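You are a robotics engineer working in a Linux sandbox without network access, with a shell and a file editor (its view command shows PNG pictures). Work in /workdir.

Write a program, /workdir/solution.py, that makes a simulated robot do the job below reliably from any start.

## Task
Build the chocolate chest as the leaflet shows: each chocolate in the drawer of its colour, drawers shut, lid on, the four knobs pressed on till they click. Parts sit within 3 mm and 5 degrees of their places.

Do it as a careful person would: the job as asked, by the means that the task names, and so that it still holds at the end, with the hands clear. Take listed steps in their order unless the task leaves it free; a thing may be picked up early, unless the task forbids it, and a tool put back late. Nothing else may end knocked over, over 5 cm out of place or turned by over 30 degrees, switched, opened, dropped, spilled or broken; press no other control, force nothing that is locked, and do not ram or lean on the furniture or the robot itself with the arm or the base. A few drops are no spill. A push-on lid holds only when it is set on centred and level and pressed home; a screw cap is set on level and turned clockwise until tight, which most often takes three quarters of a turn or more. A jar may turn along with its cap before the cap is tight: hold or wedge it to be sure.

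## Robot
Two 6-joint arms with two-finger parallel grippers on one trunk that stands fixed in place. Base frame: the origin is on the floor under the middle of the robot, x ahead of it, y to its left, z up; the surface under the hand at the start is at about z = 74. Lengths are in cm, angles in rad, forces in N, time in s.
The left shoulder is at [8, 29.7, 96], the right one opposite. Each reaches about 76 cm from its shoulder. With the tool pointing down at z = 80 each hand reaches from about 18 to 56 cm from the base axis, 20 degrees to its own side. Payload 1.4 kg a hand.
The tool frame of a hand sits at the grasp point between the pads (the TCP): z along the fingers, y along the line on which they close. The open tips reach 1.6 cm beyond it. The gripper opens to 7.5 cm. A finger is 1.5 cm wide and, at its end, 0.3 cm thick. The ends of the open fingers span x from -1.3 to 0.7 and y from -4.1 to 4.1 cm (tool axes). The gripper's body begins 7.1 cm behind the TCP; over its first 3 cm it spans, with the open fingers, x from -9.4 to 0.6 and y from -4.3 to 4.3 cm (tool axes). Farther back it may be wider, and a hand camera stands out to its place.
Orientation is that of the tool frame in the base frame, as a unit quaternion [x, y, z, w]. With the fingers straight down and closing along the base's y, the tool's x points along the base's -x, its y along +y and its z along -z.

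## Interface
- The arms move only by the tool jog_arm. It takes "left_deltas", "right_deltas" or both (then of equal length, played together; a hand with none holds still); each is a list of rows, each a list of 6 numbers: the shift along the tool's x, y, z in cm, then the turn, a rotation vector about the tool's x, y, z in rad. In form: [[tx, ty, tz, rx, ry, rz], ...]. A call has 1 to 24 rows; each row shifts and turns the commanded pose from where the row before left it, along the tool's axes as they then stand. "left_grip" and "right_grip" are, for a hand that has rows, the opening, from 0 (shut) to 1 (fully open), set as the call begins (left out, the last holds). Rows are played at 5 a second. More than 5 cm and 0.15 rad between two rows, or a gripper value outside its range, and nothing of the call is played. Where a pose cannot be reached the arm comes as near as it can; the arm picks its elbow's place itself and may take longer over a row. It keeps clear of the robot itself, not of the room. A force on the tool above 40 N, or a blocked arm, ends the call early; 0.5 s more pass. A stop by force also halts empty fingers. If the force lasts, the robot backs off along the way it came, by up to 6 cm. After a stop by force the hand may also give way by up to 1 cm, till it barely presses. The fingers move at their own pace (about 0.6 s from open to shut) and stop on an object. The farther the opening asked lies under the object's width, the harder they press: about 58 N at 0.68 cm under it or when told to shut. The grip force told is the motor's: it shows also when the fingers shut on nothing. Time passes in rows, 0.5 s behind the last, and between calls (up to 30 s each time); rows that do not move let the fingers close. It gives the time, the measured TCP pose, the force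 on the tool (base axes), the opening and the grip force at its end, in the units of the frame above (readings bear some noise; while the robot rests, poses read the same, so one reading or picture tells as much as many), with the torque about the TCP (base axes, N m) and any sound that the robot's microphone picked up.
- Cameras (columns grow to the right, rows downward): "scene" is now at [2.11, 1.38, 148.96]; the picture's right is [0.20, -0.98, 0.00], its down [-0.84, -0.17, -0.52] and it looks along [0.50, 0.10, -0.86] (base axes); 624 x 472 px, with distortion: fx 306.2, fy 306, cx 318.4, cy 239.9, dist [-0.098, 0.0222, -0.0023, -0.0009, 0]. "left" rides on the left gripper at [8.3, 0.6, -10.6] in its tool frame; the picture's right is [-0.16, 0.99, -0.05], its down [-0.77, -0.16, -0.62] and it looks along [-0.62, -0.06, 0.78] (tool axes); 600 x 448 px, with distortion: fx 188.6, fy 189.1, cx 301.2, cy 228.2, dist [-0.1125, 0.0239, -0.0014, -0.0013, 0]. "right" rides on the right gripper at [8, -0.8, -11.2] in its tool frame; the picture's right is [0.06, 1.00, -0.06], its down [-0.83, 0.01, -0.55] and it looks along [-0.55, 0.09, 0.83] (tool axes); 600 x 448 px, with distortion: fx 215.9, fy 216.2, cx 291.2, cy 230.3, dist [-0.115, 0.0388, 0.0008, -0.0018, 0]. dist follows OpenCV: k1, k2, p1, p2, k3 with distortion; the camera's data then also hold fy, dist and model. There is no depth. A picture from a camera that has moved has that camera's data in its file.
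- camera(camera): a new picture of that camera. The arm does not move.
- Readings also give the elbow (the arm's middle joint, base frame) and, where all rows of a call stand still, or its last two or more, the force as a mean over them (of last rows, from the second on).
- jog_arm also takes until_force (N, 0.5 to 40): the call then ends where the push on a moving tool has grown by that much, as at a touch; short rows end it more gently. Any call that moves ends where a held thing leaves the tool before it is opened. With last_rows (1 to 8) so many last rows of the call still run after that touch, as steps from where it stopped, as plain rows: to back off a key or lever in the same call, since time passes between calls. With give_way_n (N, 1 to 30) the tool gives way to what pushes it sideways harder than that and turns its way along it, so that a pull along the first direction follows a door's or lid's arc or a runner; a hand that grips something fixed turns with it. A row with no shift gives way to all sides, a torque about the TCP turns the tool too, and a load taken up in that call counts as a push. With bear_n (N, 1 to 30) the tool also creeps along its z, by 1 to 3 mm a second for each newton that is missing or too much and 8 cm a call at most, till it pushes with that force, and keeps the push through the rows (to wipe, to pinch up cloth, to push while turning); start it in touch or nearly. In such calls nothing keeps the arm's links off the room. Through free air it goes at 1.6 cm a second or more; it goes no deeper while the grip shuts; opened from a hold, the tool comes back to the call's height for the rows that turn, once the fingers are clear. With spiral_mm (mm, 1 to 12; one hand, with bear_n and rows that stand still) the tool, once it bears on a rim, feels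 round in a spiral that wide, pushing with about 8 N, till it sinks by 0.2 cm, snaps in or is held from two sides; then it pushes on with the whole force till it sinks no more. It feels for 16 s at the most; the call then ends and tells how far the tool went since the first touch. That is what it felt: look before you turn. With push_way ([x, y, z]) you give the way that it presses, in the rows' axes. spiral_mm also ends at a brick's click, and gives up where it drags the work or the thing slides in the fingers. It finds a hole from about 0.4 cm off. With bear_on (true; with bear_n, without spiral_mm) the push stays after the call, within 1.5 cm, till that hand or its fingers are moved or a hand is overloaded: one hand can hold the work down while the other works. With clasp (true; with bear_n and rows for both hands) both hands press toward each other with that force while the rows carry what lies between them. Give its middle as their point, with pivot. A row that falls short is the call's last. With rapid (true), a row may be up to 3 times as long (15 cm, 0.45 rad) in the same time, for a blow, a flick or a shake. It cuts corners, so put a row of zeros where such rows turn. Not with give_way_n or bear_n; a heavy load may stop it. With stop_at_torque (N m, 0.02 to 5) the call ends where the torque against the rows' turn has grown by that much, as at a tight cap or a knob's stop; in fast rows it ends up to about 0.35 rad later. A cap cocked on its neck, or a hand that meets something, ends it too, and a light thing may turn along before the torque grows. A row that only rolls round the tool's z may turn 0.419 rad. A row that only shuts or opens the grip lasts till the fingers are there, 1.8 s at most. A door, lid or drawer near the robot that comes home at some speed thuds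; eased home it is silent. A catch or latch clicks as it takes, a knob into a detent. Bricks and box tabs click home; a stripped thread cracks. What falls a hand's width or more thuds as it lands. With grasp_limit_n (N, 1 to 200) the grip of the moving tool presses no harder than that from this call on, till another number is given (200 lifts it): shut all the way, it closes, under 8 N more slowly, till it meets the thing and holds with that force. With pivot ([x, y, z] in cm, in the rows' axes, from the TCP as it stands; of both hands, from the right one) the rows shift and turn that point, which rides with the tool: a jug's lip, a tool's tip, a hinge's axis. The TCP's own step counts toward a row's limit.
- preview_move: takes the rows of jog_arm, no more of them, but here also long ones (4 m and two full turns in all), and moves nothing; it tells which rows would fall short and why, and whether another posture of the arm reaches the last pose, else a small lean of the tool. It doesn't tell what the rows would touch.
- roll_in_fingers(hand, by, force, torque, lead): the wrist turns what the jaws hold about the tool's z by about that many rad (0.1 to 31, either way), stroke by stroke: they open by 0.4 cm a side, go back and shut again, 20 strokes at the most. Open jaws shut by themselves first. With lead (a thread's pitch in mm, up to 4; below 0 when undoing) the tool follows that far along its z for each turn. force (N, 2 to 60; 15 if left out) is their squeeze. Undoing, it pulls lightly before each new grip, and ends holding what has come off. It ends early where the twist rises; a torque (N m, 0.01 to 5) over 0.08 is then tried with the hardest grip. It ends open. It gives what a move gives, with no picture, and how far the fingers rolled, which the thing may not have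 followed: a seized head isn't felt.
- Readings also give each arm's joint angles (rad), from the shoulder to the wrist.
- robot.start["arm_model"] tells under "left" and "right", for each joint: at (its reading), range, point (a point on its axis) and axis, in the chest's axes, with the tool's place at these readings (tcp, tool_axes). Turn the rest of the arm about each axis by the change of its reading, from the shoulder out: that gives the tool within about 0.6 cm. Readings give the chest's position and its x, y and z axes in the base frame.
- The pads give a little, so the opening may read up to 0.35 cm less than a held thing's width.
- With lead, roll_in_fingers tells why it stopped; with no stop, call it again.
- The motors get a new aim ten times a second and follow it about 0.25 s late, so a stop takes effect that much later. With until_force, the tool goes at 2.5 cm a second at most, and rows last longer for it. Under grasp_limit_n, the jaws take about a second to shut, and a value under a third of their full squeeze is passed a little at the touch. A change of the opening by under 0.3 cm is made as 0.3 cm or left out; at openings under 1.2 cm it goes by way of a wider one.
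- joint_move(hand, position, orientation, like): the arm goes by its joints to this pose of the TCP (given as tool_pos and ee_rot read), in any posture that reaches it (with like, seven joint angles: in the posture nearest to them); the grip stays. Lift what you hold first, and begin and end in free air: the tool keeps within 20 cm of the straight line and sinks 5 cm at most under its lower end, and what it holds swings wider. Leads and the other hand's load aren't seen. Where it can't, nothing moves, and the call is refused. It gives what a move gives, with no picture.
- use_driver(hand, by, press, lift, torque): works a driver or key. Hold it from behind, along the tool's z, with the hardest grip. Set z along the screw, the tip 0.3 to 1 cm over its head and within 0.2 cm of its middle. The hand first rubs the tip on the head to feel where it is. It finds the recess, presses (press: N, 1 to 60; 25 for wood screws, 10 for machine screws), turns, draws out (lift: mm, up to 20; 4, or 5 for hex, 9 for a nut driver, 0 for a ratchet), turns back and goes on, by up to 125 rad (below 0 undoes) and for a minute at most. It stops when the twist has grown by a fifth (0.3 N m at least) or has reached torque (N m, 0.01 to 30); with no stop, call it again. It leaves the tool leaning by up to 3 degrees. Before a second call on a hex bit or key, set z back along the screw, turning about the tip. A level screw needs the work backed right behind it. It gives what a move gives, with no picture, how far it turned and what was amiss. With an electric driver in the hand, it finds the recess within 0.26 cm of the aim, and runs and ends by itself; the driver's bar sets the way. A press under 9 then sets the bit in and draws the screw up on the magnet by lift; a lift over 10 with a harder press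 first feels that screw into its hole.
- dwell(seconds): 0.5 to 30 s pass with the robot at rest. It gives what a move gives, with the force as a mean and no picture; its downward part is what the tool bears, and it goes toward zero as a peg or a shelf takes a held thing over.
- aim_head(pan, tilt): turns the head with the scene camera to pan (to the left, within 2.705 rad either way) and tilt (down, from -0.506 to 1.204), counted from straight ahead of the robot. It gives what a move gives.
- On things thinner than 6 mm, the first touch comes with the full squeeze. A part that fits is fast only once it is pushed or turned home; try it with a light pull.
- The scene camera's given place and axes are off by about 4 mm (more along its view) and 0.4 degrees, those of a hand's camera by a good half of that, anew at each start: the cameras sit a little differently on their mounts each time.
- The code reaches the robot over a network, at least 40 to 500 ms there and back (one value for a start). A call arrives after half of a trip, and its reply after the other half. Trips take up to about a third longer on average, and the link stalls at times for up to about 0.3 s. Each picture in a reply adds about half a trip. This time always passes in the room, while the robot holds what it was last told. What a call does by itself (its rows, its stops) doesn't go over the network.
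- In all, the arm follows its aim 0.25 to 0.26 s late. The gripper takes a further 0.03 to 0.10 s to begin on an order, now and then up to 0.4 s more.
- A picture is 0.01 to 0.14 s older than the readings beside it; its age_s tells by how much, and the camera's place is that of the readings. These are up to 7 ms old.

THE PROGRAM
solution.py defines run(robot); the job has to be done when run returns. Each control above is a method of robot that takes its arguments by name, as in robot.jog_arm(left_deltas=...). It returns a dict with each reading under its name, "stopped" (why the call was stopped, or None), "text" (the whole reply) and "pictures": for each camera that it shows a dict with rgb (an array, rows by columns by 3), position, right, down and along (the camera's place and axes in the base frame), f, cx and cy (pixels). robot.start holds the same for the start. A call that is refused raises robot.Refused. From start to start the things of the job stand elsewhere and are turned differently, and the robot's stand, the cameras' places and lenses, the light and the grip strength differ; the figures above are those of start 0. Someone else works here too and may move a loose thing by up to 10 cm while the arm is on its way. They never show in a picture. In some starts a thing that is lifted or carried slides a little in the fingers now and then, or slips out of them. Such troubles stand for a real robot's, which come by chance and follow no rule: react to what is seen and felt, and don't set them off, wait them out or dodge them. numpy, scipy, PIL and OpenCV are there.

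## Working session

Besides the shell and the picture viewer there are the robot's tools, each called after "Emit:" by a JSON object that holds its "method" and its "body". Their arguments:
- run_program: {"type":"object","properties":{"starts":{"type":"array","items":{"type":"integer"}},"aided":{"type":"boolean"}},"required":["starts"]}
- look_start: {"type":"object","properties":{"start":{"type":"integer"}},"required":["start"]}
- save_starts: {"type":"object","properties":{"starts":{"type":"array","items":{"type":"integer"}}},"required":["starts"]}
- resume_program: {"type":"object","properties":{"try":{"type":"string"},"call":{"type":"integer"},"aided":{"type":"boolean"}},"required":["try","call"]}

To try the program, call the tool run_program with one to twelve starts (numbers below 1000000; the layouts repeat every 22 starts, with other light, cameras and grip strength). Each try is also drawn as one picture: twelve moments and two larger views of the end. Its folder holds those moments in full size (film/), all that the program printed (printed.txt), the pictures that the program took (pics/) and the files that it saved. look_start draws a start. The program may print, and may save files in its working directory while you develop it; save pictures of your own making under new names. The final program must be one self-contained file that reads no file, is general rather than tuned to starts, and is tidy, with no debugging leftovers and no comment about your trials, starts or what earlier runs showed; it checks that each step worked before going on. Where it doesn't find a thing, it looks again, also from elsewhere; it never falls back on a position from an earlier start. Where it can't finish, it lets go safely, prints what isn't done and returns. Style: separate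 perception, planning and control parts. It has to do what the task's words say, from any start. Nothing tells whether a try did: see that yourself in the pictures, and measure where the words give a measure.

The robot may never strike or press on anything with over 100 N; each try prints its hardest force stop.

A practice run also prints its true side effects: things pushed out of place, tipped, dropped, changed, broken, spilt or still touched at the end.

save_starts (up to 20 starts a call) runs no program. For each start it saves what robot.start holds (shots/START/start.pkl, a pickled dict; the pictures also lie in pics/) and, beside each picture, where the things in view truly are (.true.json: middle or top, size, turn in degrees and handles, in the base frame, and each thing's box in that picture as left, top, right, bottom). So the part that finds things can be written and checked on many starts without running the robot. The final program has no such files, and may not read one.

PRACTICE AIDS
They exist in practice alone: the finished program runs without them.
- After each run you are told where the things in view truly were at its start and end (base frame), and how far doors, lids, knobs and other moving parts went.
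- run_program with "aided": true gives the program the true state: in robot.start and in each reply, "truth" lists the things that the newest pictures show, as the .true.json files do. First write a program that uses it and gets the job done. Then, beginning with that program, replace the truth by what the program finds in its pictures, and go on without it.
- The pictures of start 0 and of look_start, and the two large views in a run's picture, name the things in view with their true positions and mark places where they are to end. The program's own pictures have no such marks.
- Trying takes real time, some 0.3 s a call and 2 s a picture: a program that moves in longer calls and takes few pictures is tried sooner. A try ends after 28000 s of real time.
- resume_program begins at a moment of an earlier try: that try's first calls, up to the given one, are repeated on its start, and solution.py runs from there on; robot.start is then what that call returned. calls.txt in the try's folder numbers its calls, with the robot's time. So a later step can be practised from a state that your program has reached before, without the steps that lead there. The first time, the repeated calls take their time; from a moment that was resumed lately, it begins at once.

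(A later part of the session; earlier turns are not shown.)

Emit:
{"method": "run_program", "body": {"starts": [1087,1088,1089,1090,1091,1092,1093,1094,1095,1096,1099,1100], "aided": true}}

```text
start 1087: the program ran to its end; ended at 1583 s after 1100 calls; force stops 0; side effects: none; picture: runs/105_start1087/film.png
truly, at the start (base frame, cm): chest carcass middle [24.3, 38.6, 77.1], turned -24.0 degrees; gold divider middle [44.4, 60.2, 75.2], turned 12.0 degrees; white shelf insert middle [24.1, 56.2, 74.7], turned -59.0 degrees; gold bow lid middle [46.9, -6.6, 74.5], turned -84.0 degrees; green paper drawer middle [49.2, 51.7, 74.5], turned -105.0 degrees; green foil chocolate middle [49.6, 10.6, 74.0], turned -150.0 degrees; purple paper drawer middle [40.1, 34.9, 74.5], turned 84.0 degrees; purple foil chocolate middle [36.7, 17.4, 74.0], turned 30.0 degrees; red paper drawer middle [36.9, 46.2, 74.5], turned -82.0 degrees; red foil chocolate middle [60.5, 8.9, 74.0], turned 27.0 degrees; blue paper drawer middle [47.4, 40.1, 74.5], turned 106.0 degrees; blue foil chocolate middle [28.9, 7.5, 74.0], turned -121.0 degrees; gold drawer knob middle [55.0, -4.7, 73.9], turned 157.0 degrees; gold drawer knob middle [31.0, 22.9, 73.9], turned 49.0 degrees; gold drawer knob middle [46.6, 27.1, 73.9], turned 67.0 degrees; gold drawer knob middle [44.8, -17.7, 73.9], turned 66.0 degrees
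truly, at the end (base frame, cm): chest carcass middle [41.6, -2.6, 77.1], turned -131.0 degrees; gold divider middle [41.7, -2.7, 75.4], turned -131.0 degrees; white shelf insert middle [41.8, -2.7, 78.7], turned -131.0 degrees; gold bow lid middle [41.7, -2.6, 82.0], turned 49.0 degrees; green paper drawer middle [43.3, -0.3, 75.3], turned -131.0 degrees; green foil chocolate middle [43.6, -0.6, 75.1], turned 120.0 degrees; purple paper drawer middle [39.5, -4.6, 75.3], turned -131.0 degrees; purple foil chocolate middle [39.8, -4.9, 75.1], turned 100.0 degrees; red paper drawer middle [43.4, -0.3, 78.7], turned -131.0 degrees; blue paper drawer middle [39.6, -4.5, 78.7], turned -131.0 degrees; gold drawer knob middle [40.5, 2.1, 75.3], turned -131.0 degrees; gold drawer knob middle [36.7, -2.2, 75.3], turned 49.0 degrees; gold drawer knob middle [40.6, 2.2, 78.7], turned 49.0 degrees; gold drawer knob middle [36.9, -2.1, 78.7], turned -131.0 degrees
Setback: the knob has slipped out.
DONE
cpu 108 calls 1100

start 1088: the program ran to its end; ended at 130 s after 79 calls; force stops 0; side effects: none; picture: runs/105_start1088/film.png
truly, at the start (base frame, cm): chest carcass middle [57.0, 9.8, 78.2], turned 129.0 degrees; gold divider middle [52.1, 54.7, 75.9], turned 5.0 degrees; white shelf insert middle [42.2, 55.9, 75.5], turned 37.0 degrees; gold bow lid middle [51.9, -12.9, 75.2], turned -80.0 degrees; blue paper drawer middle [57.8, 35.1, 75.2], turned 62.0 degrees; blue foil chocolate middle [31.6, -3.9, 74.7], turned -35.0 degrees; green paper drawer middle [37.8, 41.3, 75.2], turned 115.0 degrees; green foil chocolate middle [70.2, -1.1, 74.7], turned -95.0 degrees; purple paper drawer middle [62.8, 26.6, 75.2], turned -92.0 degrees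; purple foil chocolate middle [45.4, 6.5, 74.7], turned 160.0 degrees; red paper drawer middle [49.5, 25.0, 75.2], turned -90.0 degrees; red foil chocolate middle [60.0, -8.8, 74.7], turned 101.0 degrees; gold drawer knob middle [32.1, -7.8, 74.5], turned 1.0 degrees; gold drawer knob middle [34.8, 28.6, 74.5], turned -85.0 degrees; gold drawer knob middle [33.2, 23.1, 74.5], turned 38.0 degrees; gold drawer knob middle [60.3, -25.1, 74.5], turned -59.0 degrees
truly, at the end (base frame, cm): chest carcass middle [57.0, 9.8, 78.2], turned 129.0 degrees; gold divider middle [52.1, 54.7, 75.9], turned 5.0 degrees; white shelf insert middle [42.2, 55.9, 75.5], turned 37.0 degrees; gold bow lid middle [51.9, -12.9, 75.2], turned -80.0 degrees; blue paper drawer middle [57.8, 35.1, 75.2], turned 62.0 degrees; blue foil chocolate middle [31.6, -3.9, 74.7], turned -35.0 degrees; green paper drawer middle [37.8, 41.3, 75.2], turned 115.0 degrees; green foil chocolate middle [70.2, -1.1, 74.7], turned -95.0 degrees; purple paper drawer middle [62.8, 26.6, 75.2], turned -92.0 degrees; purple foil chocolate middle [45.4, 6.5, 74.7], turned 160.0 degrees; red paper drawer middle [49.5, 25.0, 75.2], turned -90.0 degrees; red foil chocolate middle [60.0, -8.8, 74.7], turned 101.0 degrees; gold drawer knob middle [32.1, -7.8, 74.5], turned 1.0 degrees; gold drawer knob middle [34.8, 28.6, 74.5], turned -85.0 degrees; gold drawer knob middle [33.2, 23.1, 74.5], turned 38.0 degrees; gold drawer knob middle [60.3, -25.1, 74.5], turned -59.0 degrees
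Setback: zero-size array to reduction operation maximum which has no identity.
Setback: zero-size array to reduction operation maximum which has no identity.
Setback: zero-size array to reduction operation maximum which has no identity.
Setback: zero-size array to reduction operation maximum which has no identity.
Setback: zero-size array to reduction operation maximum which has no identity.
Traceback (most recent call last):
  File "solution.py", line 3458, in run
    try:experiment(job,name)
        ~~~~~~~~~~^^^^^^^^^^
  File "solution.py", line 3470, in experiment
    job.persist(job.prepare);log(job.belief.scale,job.belief.table);checkpoint(job,'-1')
    ~~~~~~~~~~~^^^^^^^^^^^^^
  File "solution.py", line 3279, in persist
    raise Trouble("too many setbacks in one step")
<run_path>.Trouble: too many setbacks in one step

cpu 11 calls 79

start 1089: the program ran to its end; ended at 1516 s after 1082 calls; force stops 0; side effects: none; picture: runs/105_start1089/film.png
truly, at the start (base frame, cm): chest carcass middle [39.2, 16.7, 79.4], turned -106.0 degrees; gold divider middle [62.3, 39.9, 77.2], turned -5.0 degrees; white shelf insert middle [44.6, 44.2, 76.7], turned -111.0 degrees; gold bow lid middle [54.8, -27.4, 76.4], turned -129.0 degrees; blue paper drawer middle [57.4, 31.9, 76.4], turned 102.0 degrees; blue foil chocolate middle [36.0, -5.8, 75.9], turned 46.0 degrees; green paper drawer middle [54.6, 19.3, 76.4], turned 92.0 degrees; green foil chocolate middle [44.4, -5.9, 75.9], turned 88.0 degrees; purple paper drawer middle [64.9, 17.9, 76.4], turned -110.0 degrees; purple foil chocolate middle [61.5, -1.2, 75.9], turned 45.0 degrees; red paper drawer middle [42.2, 29.6, 76.4], turned -92.0 degrees; red foil chocolate middle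 [51.2, 12.0, 75.9], turned 105.0 degrees; gold drawer knob middle [56.0, -7.0, 75.7], turned -114.0 degrees; gold drawer knob middle [48.5, 7.8, 75.7], turned -152.0 degrees; gold drawer knob middle [49.1, -6.9, 75.7], turned -47.0 degrees; gold drawer knob middle [65.9, -11.7, 75.7], turned -130.0 degrees
truly, at the end (base frame, cm): chest carcass middle [41.3, -2.3, 79.4], turned -131.0 degrees; gold divider middle [41.5, -2.4, 77.4], turned -131.0 degrees; white shelf insert middle [41.5, -2.4, 81.1], turned -131.0 degrees; gold bow lid middle [41.6, -2.4, 84.9], turned -131.0 degrees; blue paper drawer middle [43.3, 0.3, 77.3], turned -131.0 degrees; blue foil chocolate middle [43.4, 0.2, 77.1], turned -30.0 degrees; green paper drawer middle [39.0, -4.7, 77.3], turned -131.0 degrees; green foil chocolate middle [39.1, -4.9, 77.1], turned 99.0 degrees; purple paper drawer middle [43.3, 0.3, 81.2], turned -131.0 degrees; red paper drawer middle [39.1, -4.6, 81.2], turned -131.0 degrees; gold drawer knob middle [35.8, -1.9, 77.3], turned -131.0 degrees; gold drawer knob middle [40.1, 3.0, 77.3], turned 49.0 degrees; gold drawer knob middle [40.2, 3.1, 81.2], turned -131.0 degrees; gold drawer knob middle [35.9, -1.8, 81.2], turned -131.0 degrees
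DONE
cpu 110 calls 1082

start 1090: the program ran to its end; ended at 1710 s after 1031 calls; force stops 0; side effects: none; picture: runs/105_start1090/film.png
truly, at the start (base frame, cm): chest carcass middle [45.9, 18.0, 77.9], turned -79.0 degrees; gold divider middle [47.8, 52.2, 75.9], turned 13.0 degrees; white shelf insert middle [19.8, 42.4, 75.5], turned 16.0 degrees; gold bow lid middle [54.0, -20.9, 75.2], turned 70.0 degrees; green paper drawer middle [38.1, 41.6, 75.3], turned -111.0 degrees; green foil chocolate middle [56.3, -4.5, 74.8], turned 55.0 degrees; purple paper drawer middle [63.5, 24.9, 75.3], turned -90.0 degrees; purple foil chocolate middle [60.4, 4.6, 74.8], turned 91.0 degrees; red paper drawer middle [55.4, 42.4, 75.3], turned -89.0 degrees; red foil chocolate middle [61.7, 8.5, 74.8], turned -103.0 degrees; blue paper drawer middle [45.1, 34.3, 75.3], turned -79.0 degrees; blue foil chocolate middle [58.8, 35.3, 74.8], turned 129.0 degrees; gold drawer knob middle [47.4, 0.1, 74.6], turned -150.0 degrees; gold drawer knob middle [60.4, 16.7, 74.6], turned 100.0 degrees; gold drawer knob middle [37.7, 17.8, 74.6], turned -138.0 degrees; gold drawer knob middle [51.7, 5.8, 74.6], turned -77.0 degrees
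truly, at the end (base frame, cm): chest carcass middle [41.2, -2.7, 77.9], turned -131.0 degrees; gold divider middle [41.4, -2.9, 76.1], turned -131.0 degrees; white shelf insert middle [41.5, -2.8, 79.5], turned 49.0 degrees; gold bow lid middle [41.4, -2.7, 82.8], turned 49.0 degrees; green paper drawer middle [43.0, -0.4, 76.0], turned -131.0 degrees; green foil chocolate middle [43.2, -0.5, 75.8], turned -19.0 degrees; purple paper drawer middle [39.3, -4.8, 76.0], turned -131.0 degrees; purple foil chocolate middle [39.4, -4.9, 75.8], turned 129.0 degrees; red paper drawer middle [43.0, -0.4, 79.5], turned -131.0 degrees; blue paper drawer middle [39.3, -4.7, 79.5], turned -131.0 degrees; gold drawer knob middle [40.2, 2.1, 79.5], turned -131.0 degrees; gold drawer knob middle [36.5, -2.2, 79.5], turned -131.0 degrees; gold drawer knob middle [36.4, -2.3, 76.0], turned 49.0 degrees; gold drawer knob middle [40.2, 2.0, 76.0], turned -131.0 degrees
Setback: the blue drawer has slipped out.
Setback: the blue drawer has slipped out.
DONE
cpu 118 calls 1031

start 1091: the program ran to its end; ended at 1274 s after 924 calls; force stops 0; side effects: none; picture: runs/105_start1091/film.png
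truly, at the start (base frame, cm): chest carcass middle [47.7, 22.9, 78.9], turned 129.0 degrees; gold divider middle [45.4, 59.7, 76.9], turned 8.0 degrees; white shelf insert middle [24.1, 56.6, 76.5], turned -38.0 degrees; gold bow lid middle [48.7, -15.7, 76.2], turned 174.0 degrees; blue paper drawer middle [40.9, 38.9, 76.2], turned 54.0 degrees; blue foil chocolate middle [35.8, 18.6, 75.8], turned -132.0 degrees; green paper drawer middle [46.7, 52.1, 76.2], turned -80.0 degrees; green foil chocolate middle [46.5, 12.2, 75.8], turned -47.0 degrees; purple paper drawer middle [28.3, 32.3, 76.2], turned 137.0 degrees; purple foil chocolate middle [59.6, -3.7, 75.8], turned -134.0 degrees; red paper drawer middle [52.6, 39.0, 76.2], turned -68.0 degrees; red foil chocolate middle [59.9, 15.0, 75.8], turned -102.0 degrees; gold drawer knob middle [50.9, 6.0, 75.6], turned 119.0 degrees; gold drawer knob middle [51.4, 9.5, 75.6], turned -38.0 degrees; gold drawer knob middle [48.1, -0.1, 75.6], turned 142.0 degrees; gold drawer knob middle [56.9, 34.0, 75.6], turned -147.0 degrees
truly, at the end (base frame, cm): chest carcass middle [41.8, -2.9, 78.9], turned -133.0 degrees; gold divider middle [42.0, -3.1, 77.1], turned -133.0 degrees; white shelf insert middle [42.0, -3.0, 80.5], turned -133.0 degrees; gold bow lid middle [41.9, -3.1, 83.8], turned -132.0 degrees; blue paper drawer middle [43.7, -0.6, 77.0], turned -133.0 degrees; blue foil chocolate middle [43.9, -0.7, 76.8], turned 138.0 degrees; green paper drawer middle [39.7, -5.0, 77.0], turned -133.0 degrees; green foil chocolate middle [39.8, -5.1, 76.8], turned 26.0 degrees; purple paper drawer middle [43.8, -0.6, 80.5], turned -133.0 degrees; red paper drawer middle [39.8, -4.8, 80.5], turned -133.0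 degrees; gold drawer knob middle [36.9, -2.4, 77.0], turned 47.0 degrees; gold drawer knob middle [37.1, -2.3, 80.5], turned -133.0 degrees; gold drawer knob middle [41.0, 2.0, 80.5], turned 47.0 degrees; gold drawer knob middle [40.9, 1.9, 77.0], turned 47.0 degrees
DONE
cpu 99 calls 924

start 1092: the program ran to its end; ended at 1564 s after 1045 calls; force stops 0; side effects: none; picture: runs/105_start1092/film.png
truly, at the start (base frame, cm): chest carcass middle [54.8, 22.9, 77.7], turned 16.0 degrees; gold divider middle [44.8, 54.7, 75.7], turned 12.0 degrees; white shelf insert middle [24.2, 45.3, 75.2], turned -124.0 degrees; gold bow lid middle [58.7, -18.1, 74.9], turned -5.0 degrees; green paper drawer middle [51.5, 46.0, 75.0], turned -70.0 degrees; green foil chocolate middle [46.8, -2.6, 74.5], turned -80.0 degrees; purple paper drawer middle [53.1, 34.2, 75.0], turned -59.0 degrees; purple foil chocolate middle [40.1, -8.3, 74.5], turned -45.0 degrees; red paper drawer middle [37.6, 43.4, 75.0], turned -49.0 degrees; red foil chocolate middle [59.2, 12.5, 74.5], turned -108.0 degrees; blue paper drawer middle [37.3, 28.0, 75.0], turned -107.0 degrees; blue foil chocolate middle [36.9, 7.9, 74.5], turned 144.0 degrees; gold drawer knob middle [41.0, 17.3, 74.3], turned -147.0 degrees; gold drawer knob middle [42.7, 10.3, 74.3], turned 68.0 degrees; gold drawer knob middle [62.6, -1.5, 74.3], turned 152.0 degrees; gold drawer knob middle [64.2, 4.0, 74.3], turned -159.0 degrees
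truly, at the end (base frame, cm): chest carcass middle [40.2, -4.2, 77.7], turned -133.0 degrees; gold divider middle [40.3, -4.3, 75.9], turned -132.0 degrees; white shelf insert middle [40.4, -4.4, 79.3], turned -133.0 degrees; gold bow lid middle [40.4, -4.2, 82.8], turned 48.0 degrees; green paper drawer middle [42.1, -1.9, 75.8], turned -133.0 degrees; green foil chocolate middle [42.4, -2.2, 75.6], turned -142.0 degrees; purple paper drawer middle [38.0, -6.4, 75.8], turned -133.0 degrees; purple foil chocolate middle [38.4, -6.6, 75.6], turned -24.0 degrees; red paper drawer middle [42.2, -1.9, 79.4], turned -133.0 degrees; blue paper drawer middle [38.0, -6.4, 79.4], turned -133.0 degrees; gold drawer knob middle [35.2, -3.8, 75.8], turned 47.0 degrees; gold drawer knob middle [35.2, -3.8, 79.4], turned 48.0 degrees; gold drawer knob middle [39.3, 0.8, 79.4], turned -132.0 degrees; gold drawer knob middle [39.3, 0.7, 75.8], turned 47.0 degrees
DONE
cpu 102 calls 1045

start 1093: the program ran to its end; ended at 1421 s after 905 calls; force stops 0; side effects: none; picture: runs/105_start1093/film.png
truly, at the start (base frame, cm): chest carcass middle [44.9, 6.1, 78.5], turned 135.0 degrees; gold divider middle [66.3, 35.9, 76.4], turned -15.0 degrees; white shelf insert middle [39.0, 29.5, 76.0], turned -161.0 degrees; gold bow lid middle [36.7, -31.0, 75.7], turned 134.0 degrees; green paper drawer middle [48.7, 18.8, 75.7], turned 72.0 degrees; green foil chocolate middle [64.4, -2.6, 75.3], turned 23.0 degrees; purple paper drawer middle [59.3, 11.3, 75.7], turned -98.0 degrees; purple foil chocolate middle [46.7, -16.2, 75.3], turned -10.0 degrees; red paper drawer middle [52.4, 26.6, 75.7], turned 77.0 degrees; red foil chocolate middle [38.8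, -22.9, 75.3], turned 109.0 degrees; blue paper drawer middle [60.8, 25.2, 75.7], turned -115.0 degrees; blue foil chocolate middle [43.6, -22.3, 75.3], turned -178.0 degrees; gold drawer knob middle [37.2, -4.6, 75.1], turned -76.0 degrees; gold drawer knob middle [44.6, -7.9, 75.1], turned 42.0 degrees; gold drawer knob middle [60.4, 1.3, 75.1], turned -138.0 degrees; gold drawer knob middle [56.7, -7.7, 75.1], turned 18.0 degrees
truly, at the end (base frame, cm): chest carcass middle [44.6, 4.1, 78.5], turned -123.0 degrees; gold divider middle [44.8, 3.9, 76.6], turned -124.0 degrees; white shelf insert middle [44.8, 3.9, 80.1], turned -123.0 degrees; gold bow lid middle [44.7, 4.1, 83.4], turned 57.0 degrees; green paper drawer middle [46.1, 6.6, 76.5], turned -123.0 degrees; green foil chocolate middle [46.2, 6.6, 76.3], turned 0.0 degrees; purple paper drawer middle [42.9, 1.7, 76.5], turned -123.0 degrees; purple foil chocolate middle [43.0, 1.5, 76.3], turned 27.0 degrees; red paper drawer middle [46.1, 6.6, 80.1], turned -123.0 degrees; blue paper drawer middle [42.8, 1.6, 80.1], turned -123.0 degrees; gold drawer knob middle [39.7, 3.8, 76.5], turned 57.0 degrees; gold drawer knob middle [42.9, 8.7, 80.1], turned -123.0 degrees; gold drawer knob middle [42.9, 8.7, 76.5], turned -123.0 degrees; gold drawer knob middle [39.6, 3.8, 80.1], turned -124.0 degrees
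DONE
cpu 102 calls 905

start 1094: the program ran to its end; ended at 1714 s after 1023 calls; force stops 0; side effects: none; picture: runs/105_start1094/film.png
truly, at the start (base frame, cm): chest carcass middle [59.5, -4.2, 78.9], turned 121.0 degrees; gold divider middle [57.9, 37.5, 76.8], turned -1.0 degrees; white shelf insert middle [30.0, -32.6, 76.3], turned -98.0 degrees; gold bow lid middle [37.5, 35.8, 76.0], turned -153.0 degrees; blue paper drawer middle [46.6, 24.0, 76.1], turned -77.0 degrees; blue foil chocolate middle [33.5, 8.9, 75.6], turned -146.0 degrees; green paper drawer middle [59.8, 18.4, 76.1], turned -85.0 degrees; green foil chocolate middle [51.4, -22.3, 75.6], turned -55.0 degrees; purple paper drawer middle [65.7, 9.8, 76.1], turned -99.0 degrees; purple foil chocolate middle [47.8, -10.1, 75.6], turned -148.0 degrees; red paper drawer middle [44.5, 9.7, 76.1], turned -95.0 degrees; red foil chocolate middle [40.6, 1.6, 75.6], turned 81.0 degrees; gold drawer knob middle [42.2, -30.8, 75.4], turned 98.0 degrees; gold drawer knob middle [52.5, -18.4, 75.4], turned -129.0 degrees; gold drawer knob middle [40.4, 15.4, 75.4], turned 177.0 degrees; gold drawer knob middle [63.0, -22.3, 75.4], turned -25.0 degrees
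truly, at the end (base frame, cm): chest carcass middle [41.1, -2.4, 78.9], turned -130.0 degrees; gold divider middle [41.2, -2.6, 77.0], turned -129.0 degrees; white shelf insert middle [41.2, -2.6, 80.6], turned -130.0 degrees; gold bow lid middle [41.2, -2.5, 84.2], turned -130.0 degrees; blue paper drawer middle [42.9, 0.0, 76.9], turned -130.0 degrees; blue foil chocolate middle [43.1, -0.2, 76.7], turned 154.0 degrees; green paper drawer middle [39.0, -4.7, 76.9], turned -130.0 degrees; green foil chocolate middle [39.2, -4.9, 76.7], turned -17.0 degrees; purple paper drawer middle [42.9, 0.1, 80.6], turned -130.0 degrees; red paper drawer middle [39.0, -4.7, 80.6], turned -130.0 degrees; gold drawer knob middle [35.9, -2.1, 80.6], turned 50.0 degrees; gold drawer knob middle [35.8, -2.1, 76.9], turned -130.0 degrees; gold drawer knob middle [39.8, 2.6, 76.9], turned 50.0 degrees; gold drawer knob middle [39.8, 2.7, 80.6], turned 50.0 degrees
DONE
cpu 103 calls 1023

start 1095: the program ran to its end; ended at 1385 s after 882 calls; force stops 0; side effects: none; picture: runs/105_start1095/film.png
truly, at the start (base frame, cm): chest carcass middle [41.7, 21.4, 77.2], turned -100.0 degrees; gold divider middle [53.8, 59.6, 75.2], turned 5.0 degrees; white shelf insert middle [28.5, 60.0, 74.8], turned 145.0 degrees; gold bow lid middle [46.2, -4.3, 74.5], turned -53.0 degrees; green paper drawer middle [54.5, 40.3, 74.5], turned -107.0 degrees; green foil chocolate middle [42.4, 7.9, 74.1], turned 39.0 degrees; blue paper drawer middle [44.3, 41.9, 74.5], turned -122.0 degrees; blue foil chocolate middle [57.9, 12.0, 74.1], turned 99.0 degrees; purple paper drawer middle [52.0, 50.3, 74.5], turned -66.0 degrees; purple foil chocolate middle [53.0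, 13.5, 74.1], turned -36.0 degrees; red paper drawer middle [42.2, 50.5, 74.5], turned -60.0 degrees; red foil chocolate middle [61.8, 15.8, 74.1], turned 51.0 degrees; gold drawer knob middle [58.7, 6.7, 73.9], turned 140.0 degrees; gold drawer knob middle [61.8, 26.5, 73.9], turned -156.0 degrees; gold drawer knob middle [60.7, 22.1, 73.9], turned 38.0 degrees; gold drawer knob middle [56.2, 33.2, 73.9], turned 172.0 degrees
truly, at the end (base frame, cm): chest carcass middle [42.1, -2.7, 77.2], turned -133.0 degrees; gold divider middle [42.3, -2.9, 75.4], turned -134.0 degrees; white shelf insert middle [42.3, -2.9, 78.7], turned 47.0 degrees; gold bow lid middle [42.3, -2.8, 82.0], turned -133.0 degrees; green paper drawer middle [44.0, -0.5, 75.3], turned -133.0 degrees; green foil chocolate middle [44.1, -0.6, 75.1], turned -38.0 degrees; blue paper drawer middle [40.1, -4.7, 75.3], turned -133.0 degrees; blue foil chocolate middle [40.2, -4.9, 75.1], turned -81.0 degrees; purple paper drawer middle [44.0, -0.5, 78.8], turned -133.0 degrees; red paper drawer middle [40.0, -4.7, 78.8], turned -133.0 degrees; gold drawer knob middle [37.4, -2.1, 75.3], turned 47.0 degrees; gold drawer knob middle [37.3, -2.2, 78.8], turned -133.0 degrees; gold drawer knob middle [41.2, 2.0, 75.3], turned 47.0 degrees; gold drawer knob middle [41.3, 2.1, 78.8], turned -133.0 degrees
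DONE
cpu 88 calls 882

start 1096: the program ran to its end; ended at 1488 s after 977 calls; force stops 0; side effects: none; picture: runs/105_start1096/film.png
truly, at the start (base frame, cm): chest carcass middle [56.4, 19.1, 79.3], turned -111.0 degrees; gold divider middle [49.4, 55.2, 77.0], turned 3.0 degrees; white shelf insert middle [31.8, 56.9, 76.6], turned 154.0 degrees; gold bow lid middle [52.2, -0.7, 76.2], turned -102.0 degrees; blue paper drawer middle [30.3, 43.1, 76.3], turned -82.0 degrees; blue foil chocolate middle [19.8, -0.6, 75.8], turned -30.0 degrees; green paper drawer middle [54.6, 44.2, 76.3], turned -118.0 degrees; green foil chocolate middle [41.8, 22.7, 75.8], turned -90.0 degrees; purple paper drawer middle [30.3, 31.1, 76.3], turned 60.0 degrees; purple foil chocolate middle [31.6, 9.5, 75.8], turned -27.0 degrees; red paper drawer middle [54.8, 32.8, 76.3], turned 102.0 degrees; red foil chocolate middle [39.2, 2.1, 75.8], turned 26.0 degrees; gold drawer knob middle [40.7, 12.1, 75.5], turned 164.0 degrees; gold drawer knob middle [25.4, 8.3, 75.5], turned 146.0 degrees; gold drawer knob middle [43.5, -17.7, 75.5], turned 149.0 degrees; gold drawer knob middle [60.7, 1.7, 75.5], turned 66.0 degrees
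truly, at the end (base frame, cm): chest carcass middle [40.4, -3.2, 79.3], turned -134.0 degrees; gold divider middle [40.5, -3.4, 77.3], turned -134.0 degrees; white shelf insert middle [40.6, -3.4, 81.1], turned 46.0 degrees; gold bow lid middle [40.5, -3.3, 84.9], turned 46.0 degrees; blue paper drawer middle [42.6, -0.7, 77.2], turned -134.0 degrees; blue foil chocolate middle [42.8, -1.0, 76.9], turned -162.0 degrees; green paper drawer middle [37.9, -5.5, 77.2], turned -134.0 degrees; green foil chocolate middle [38.0, -5.6, 76.9], turned -45.0 degrees; purple paper drawer middle [42.5, -0.8, 81.1], turned -135.0 degrees; red paper drawer middle [38.0, -5.4, 81.1], turned -134.0 degrees; gold drawer knob middle [35.0, -2.4, 81.1], turned 46.0 degrees; gold drawer knob middle [34.9, -2.5, 77.2], turned 46.0 degrees; gold drawer knob middle [39.6, 2.3, 77.2], turned 46.0 degrees; gold drawer knob middle [39.4, 2.2, 81.1], turned 45.0 degrees
DONE
cpu 101 calls 977

start 1099: the program ran to its end; ended at 1390 s after 876 calls; force stops 0; side effects: none; picture: runs/105_start1099/film.png
truly, at the start (base frame, cm): chest carcass middle [48.7, 11.6, 78.2], turned -117.0 degrees; gold divider middle [56.2, 46.8, 76.2], turned -4.0 degrees; white shelf insert middle [39.6, -20.1, 75.8], turned 7.0 degrees; gold bow lid middle [33.3, 41.7, 75.5], turned -116.0 degrees; green paper drawer middle [46.1, 27.4, 75.5], turned -108.0 degrees; green foil chocolate middle [40.6, 11.3, 75.1], turned 118.0 degrees; blue paper drawer middle [43.8, 34.8, 75.5], turned -79.0 degrees; blue foil chocolate middle [54.4, -15.7, 75.1], turned 165.0 degrees; purple paper drawer middle [62.6, 17.3, 75.5], turned -56.0 degrees; purple foil chocolate middle [37.5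, 14.9, 75.1], turned 1.0 degrees; red paper drawer middle [35.6, 28.5, 75.5], turned -121.0 degrees; red foil chocolate middle [48.0, -12.1, 75.1], turned 115.0 degrees; gold drawer knob middle [61.4, 10.4, 74.9], turned -105.0 degrees; gold drawer knob middle [60.1, -4.8, 74.9], turned 3.0 degrees; gold drawer knob middle [63.5, 5.3, 74.9], turned -6.0 degrees; gold drawer knob middle [51.5, -6.5, 74.9], turned 81.0 degrees
truly, at the end (base frame, cm): chest carcass middle [40.0, -4.9, 78.2], turned -135.0 degrees; gold divider middle [40.2, -5.0, 76.4], turned -135.0 degrees; white shelf insert middle [40.2, -5.1, 79.8], turned 45.0 degrees; gold bow lid middle [40.3, -5.0, 83.1], turned -135.0 degrees; green paper drawer middle [42.0, -2.7, 76.3], turned -135.0 degrees; green foil chocolate middle [42.1, -2.8, 76.1], turned 20.0 degrees; blue paper drawer middle [37.8, -6.9, 76.3], turned -135.0 degrees; blue foil chocolate middle [38.2, -7.0, 76.1], turned -172.0 degrees; purple paper drawer middle [41.9, -2.8, 79.8], turned -135.0 degrees; red paper drawer middle [37.8, -6.9, 79.8], turned -135.0 degrees; gold drawer knob middle [39.2, -0.2, 79.8], turned -135.0 degrees; gold drawer knob middle [35.2, -4.3, 79.8], turned -135.0 degrees; gold drawer knob middle [39.3, 0.0, 76.3], turned -135.0 degrees; gold drawer knob middle [35.2, -4.2, 76.3], turned 45.0 degrees
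DONE
cpu 87 calls 876

start 1100: the program ran to its end; ended at 1733 s after 1047 calls; force stops 0; side effects: none; picture: runs/105_start1100/film.png
truly, at the start (base frame, cm): chest carcass middle [50.6, 8.3, 78.6], turned 124.0 degrees; gold divider middle [64.2, 48.1, 76.4], turned -6.0 degrees; white shelf insert middle [51.2, 55.6, 75.9], turned -113.0 degrees; gold bow lid middle [52.1, -21.5, 75.6], turned 166.0 degrees; red paper drawer middle [64.4, 26.1, 75.7], turned -115.0 degrees; red foil chocolate middle [63.4, -7.0, 75.2], turned -81.0 degrees; purple paper drawer middle [51.9, 42.6, 75.7], turned 68.0 degrees; purple foil chocolate middle [58.6, 21.2, 75.2], turned -68.0 degrees; green paper drawer middle [49.4, 22.2, 75.7], turned -105.0 degrees; green foil chocolate middle [31.7, 33.2, 75.2], turned 94.0 degrees; blue paper drawer middle [66.4, 36.7, 75.7], turned 83.0 degrees; blue foil chocolate middle [63.3, 7.7, 75.2], turned 151.0 degrees; gold drawer knob middle [38.7, 13.2, 75.0], turned 74.0 degrees; gold drawer knob middle [69.9, 19.5, 75.0], turned -83.0 degrees; gold drawer knob middle [51.7, 28.5, 75.0], turned -90.0 degrees; gold drawer knob middle [31.8, -1.9, 75.0], turned -34.0 degrees
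truly, at the end (base frame, cm): chest carcass middle [39.8, -5.2, 78.6], turned -134.0 degrees; gold divider middle [40.0, -5.3, 76.6], turned -134.0 degrees; white shelf insert middle [40.0, -5.3, 80.2], turned -134.0 degrees; gold bow lid middle [39.9, -5.2, 83.8], turned -134.0 degrees; red paper drawer middle [41.8, -2.8, 76.5], turned -134.0 degrees; red foil chocolate middle [41.9, -2.9, 76.3], turned 165.0 degrees; purple paper drawer middle [37.5, -7.3, 76.5], turned -134.0 degrees; purple foil chocolate middle [37.6, -7.3, 76.3], turned -16.0 degrees; green paper drawer middle [41.8, -2.8, 80.3], turned -134.0 degrees; blue paper drawer middle [37.5, -7.3, 80.3], turned -134.0 degrees; gold drawer knob middle [34.5, -4.5, 80.3], turned 46.0 degrees; gold drawer knob middle [34.6, -4.4, 76.5], turned -134.0 degrees; gold drawer knob middle [38.8, 0.0, 76.5], turned 46.0 degrees; gold drawer knob middle [38.9, 0.1, 80.3], turned -134.0 degrees
Setback: the hand does not get to the divider.
DONE
cpu 98 calls 1047
```

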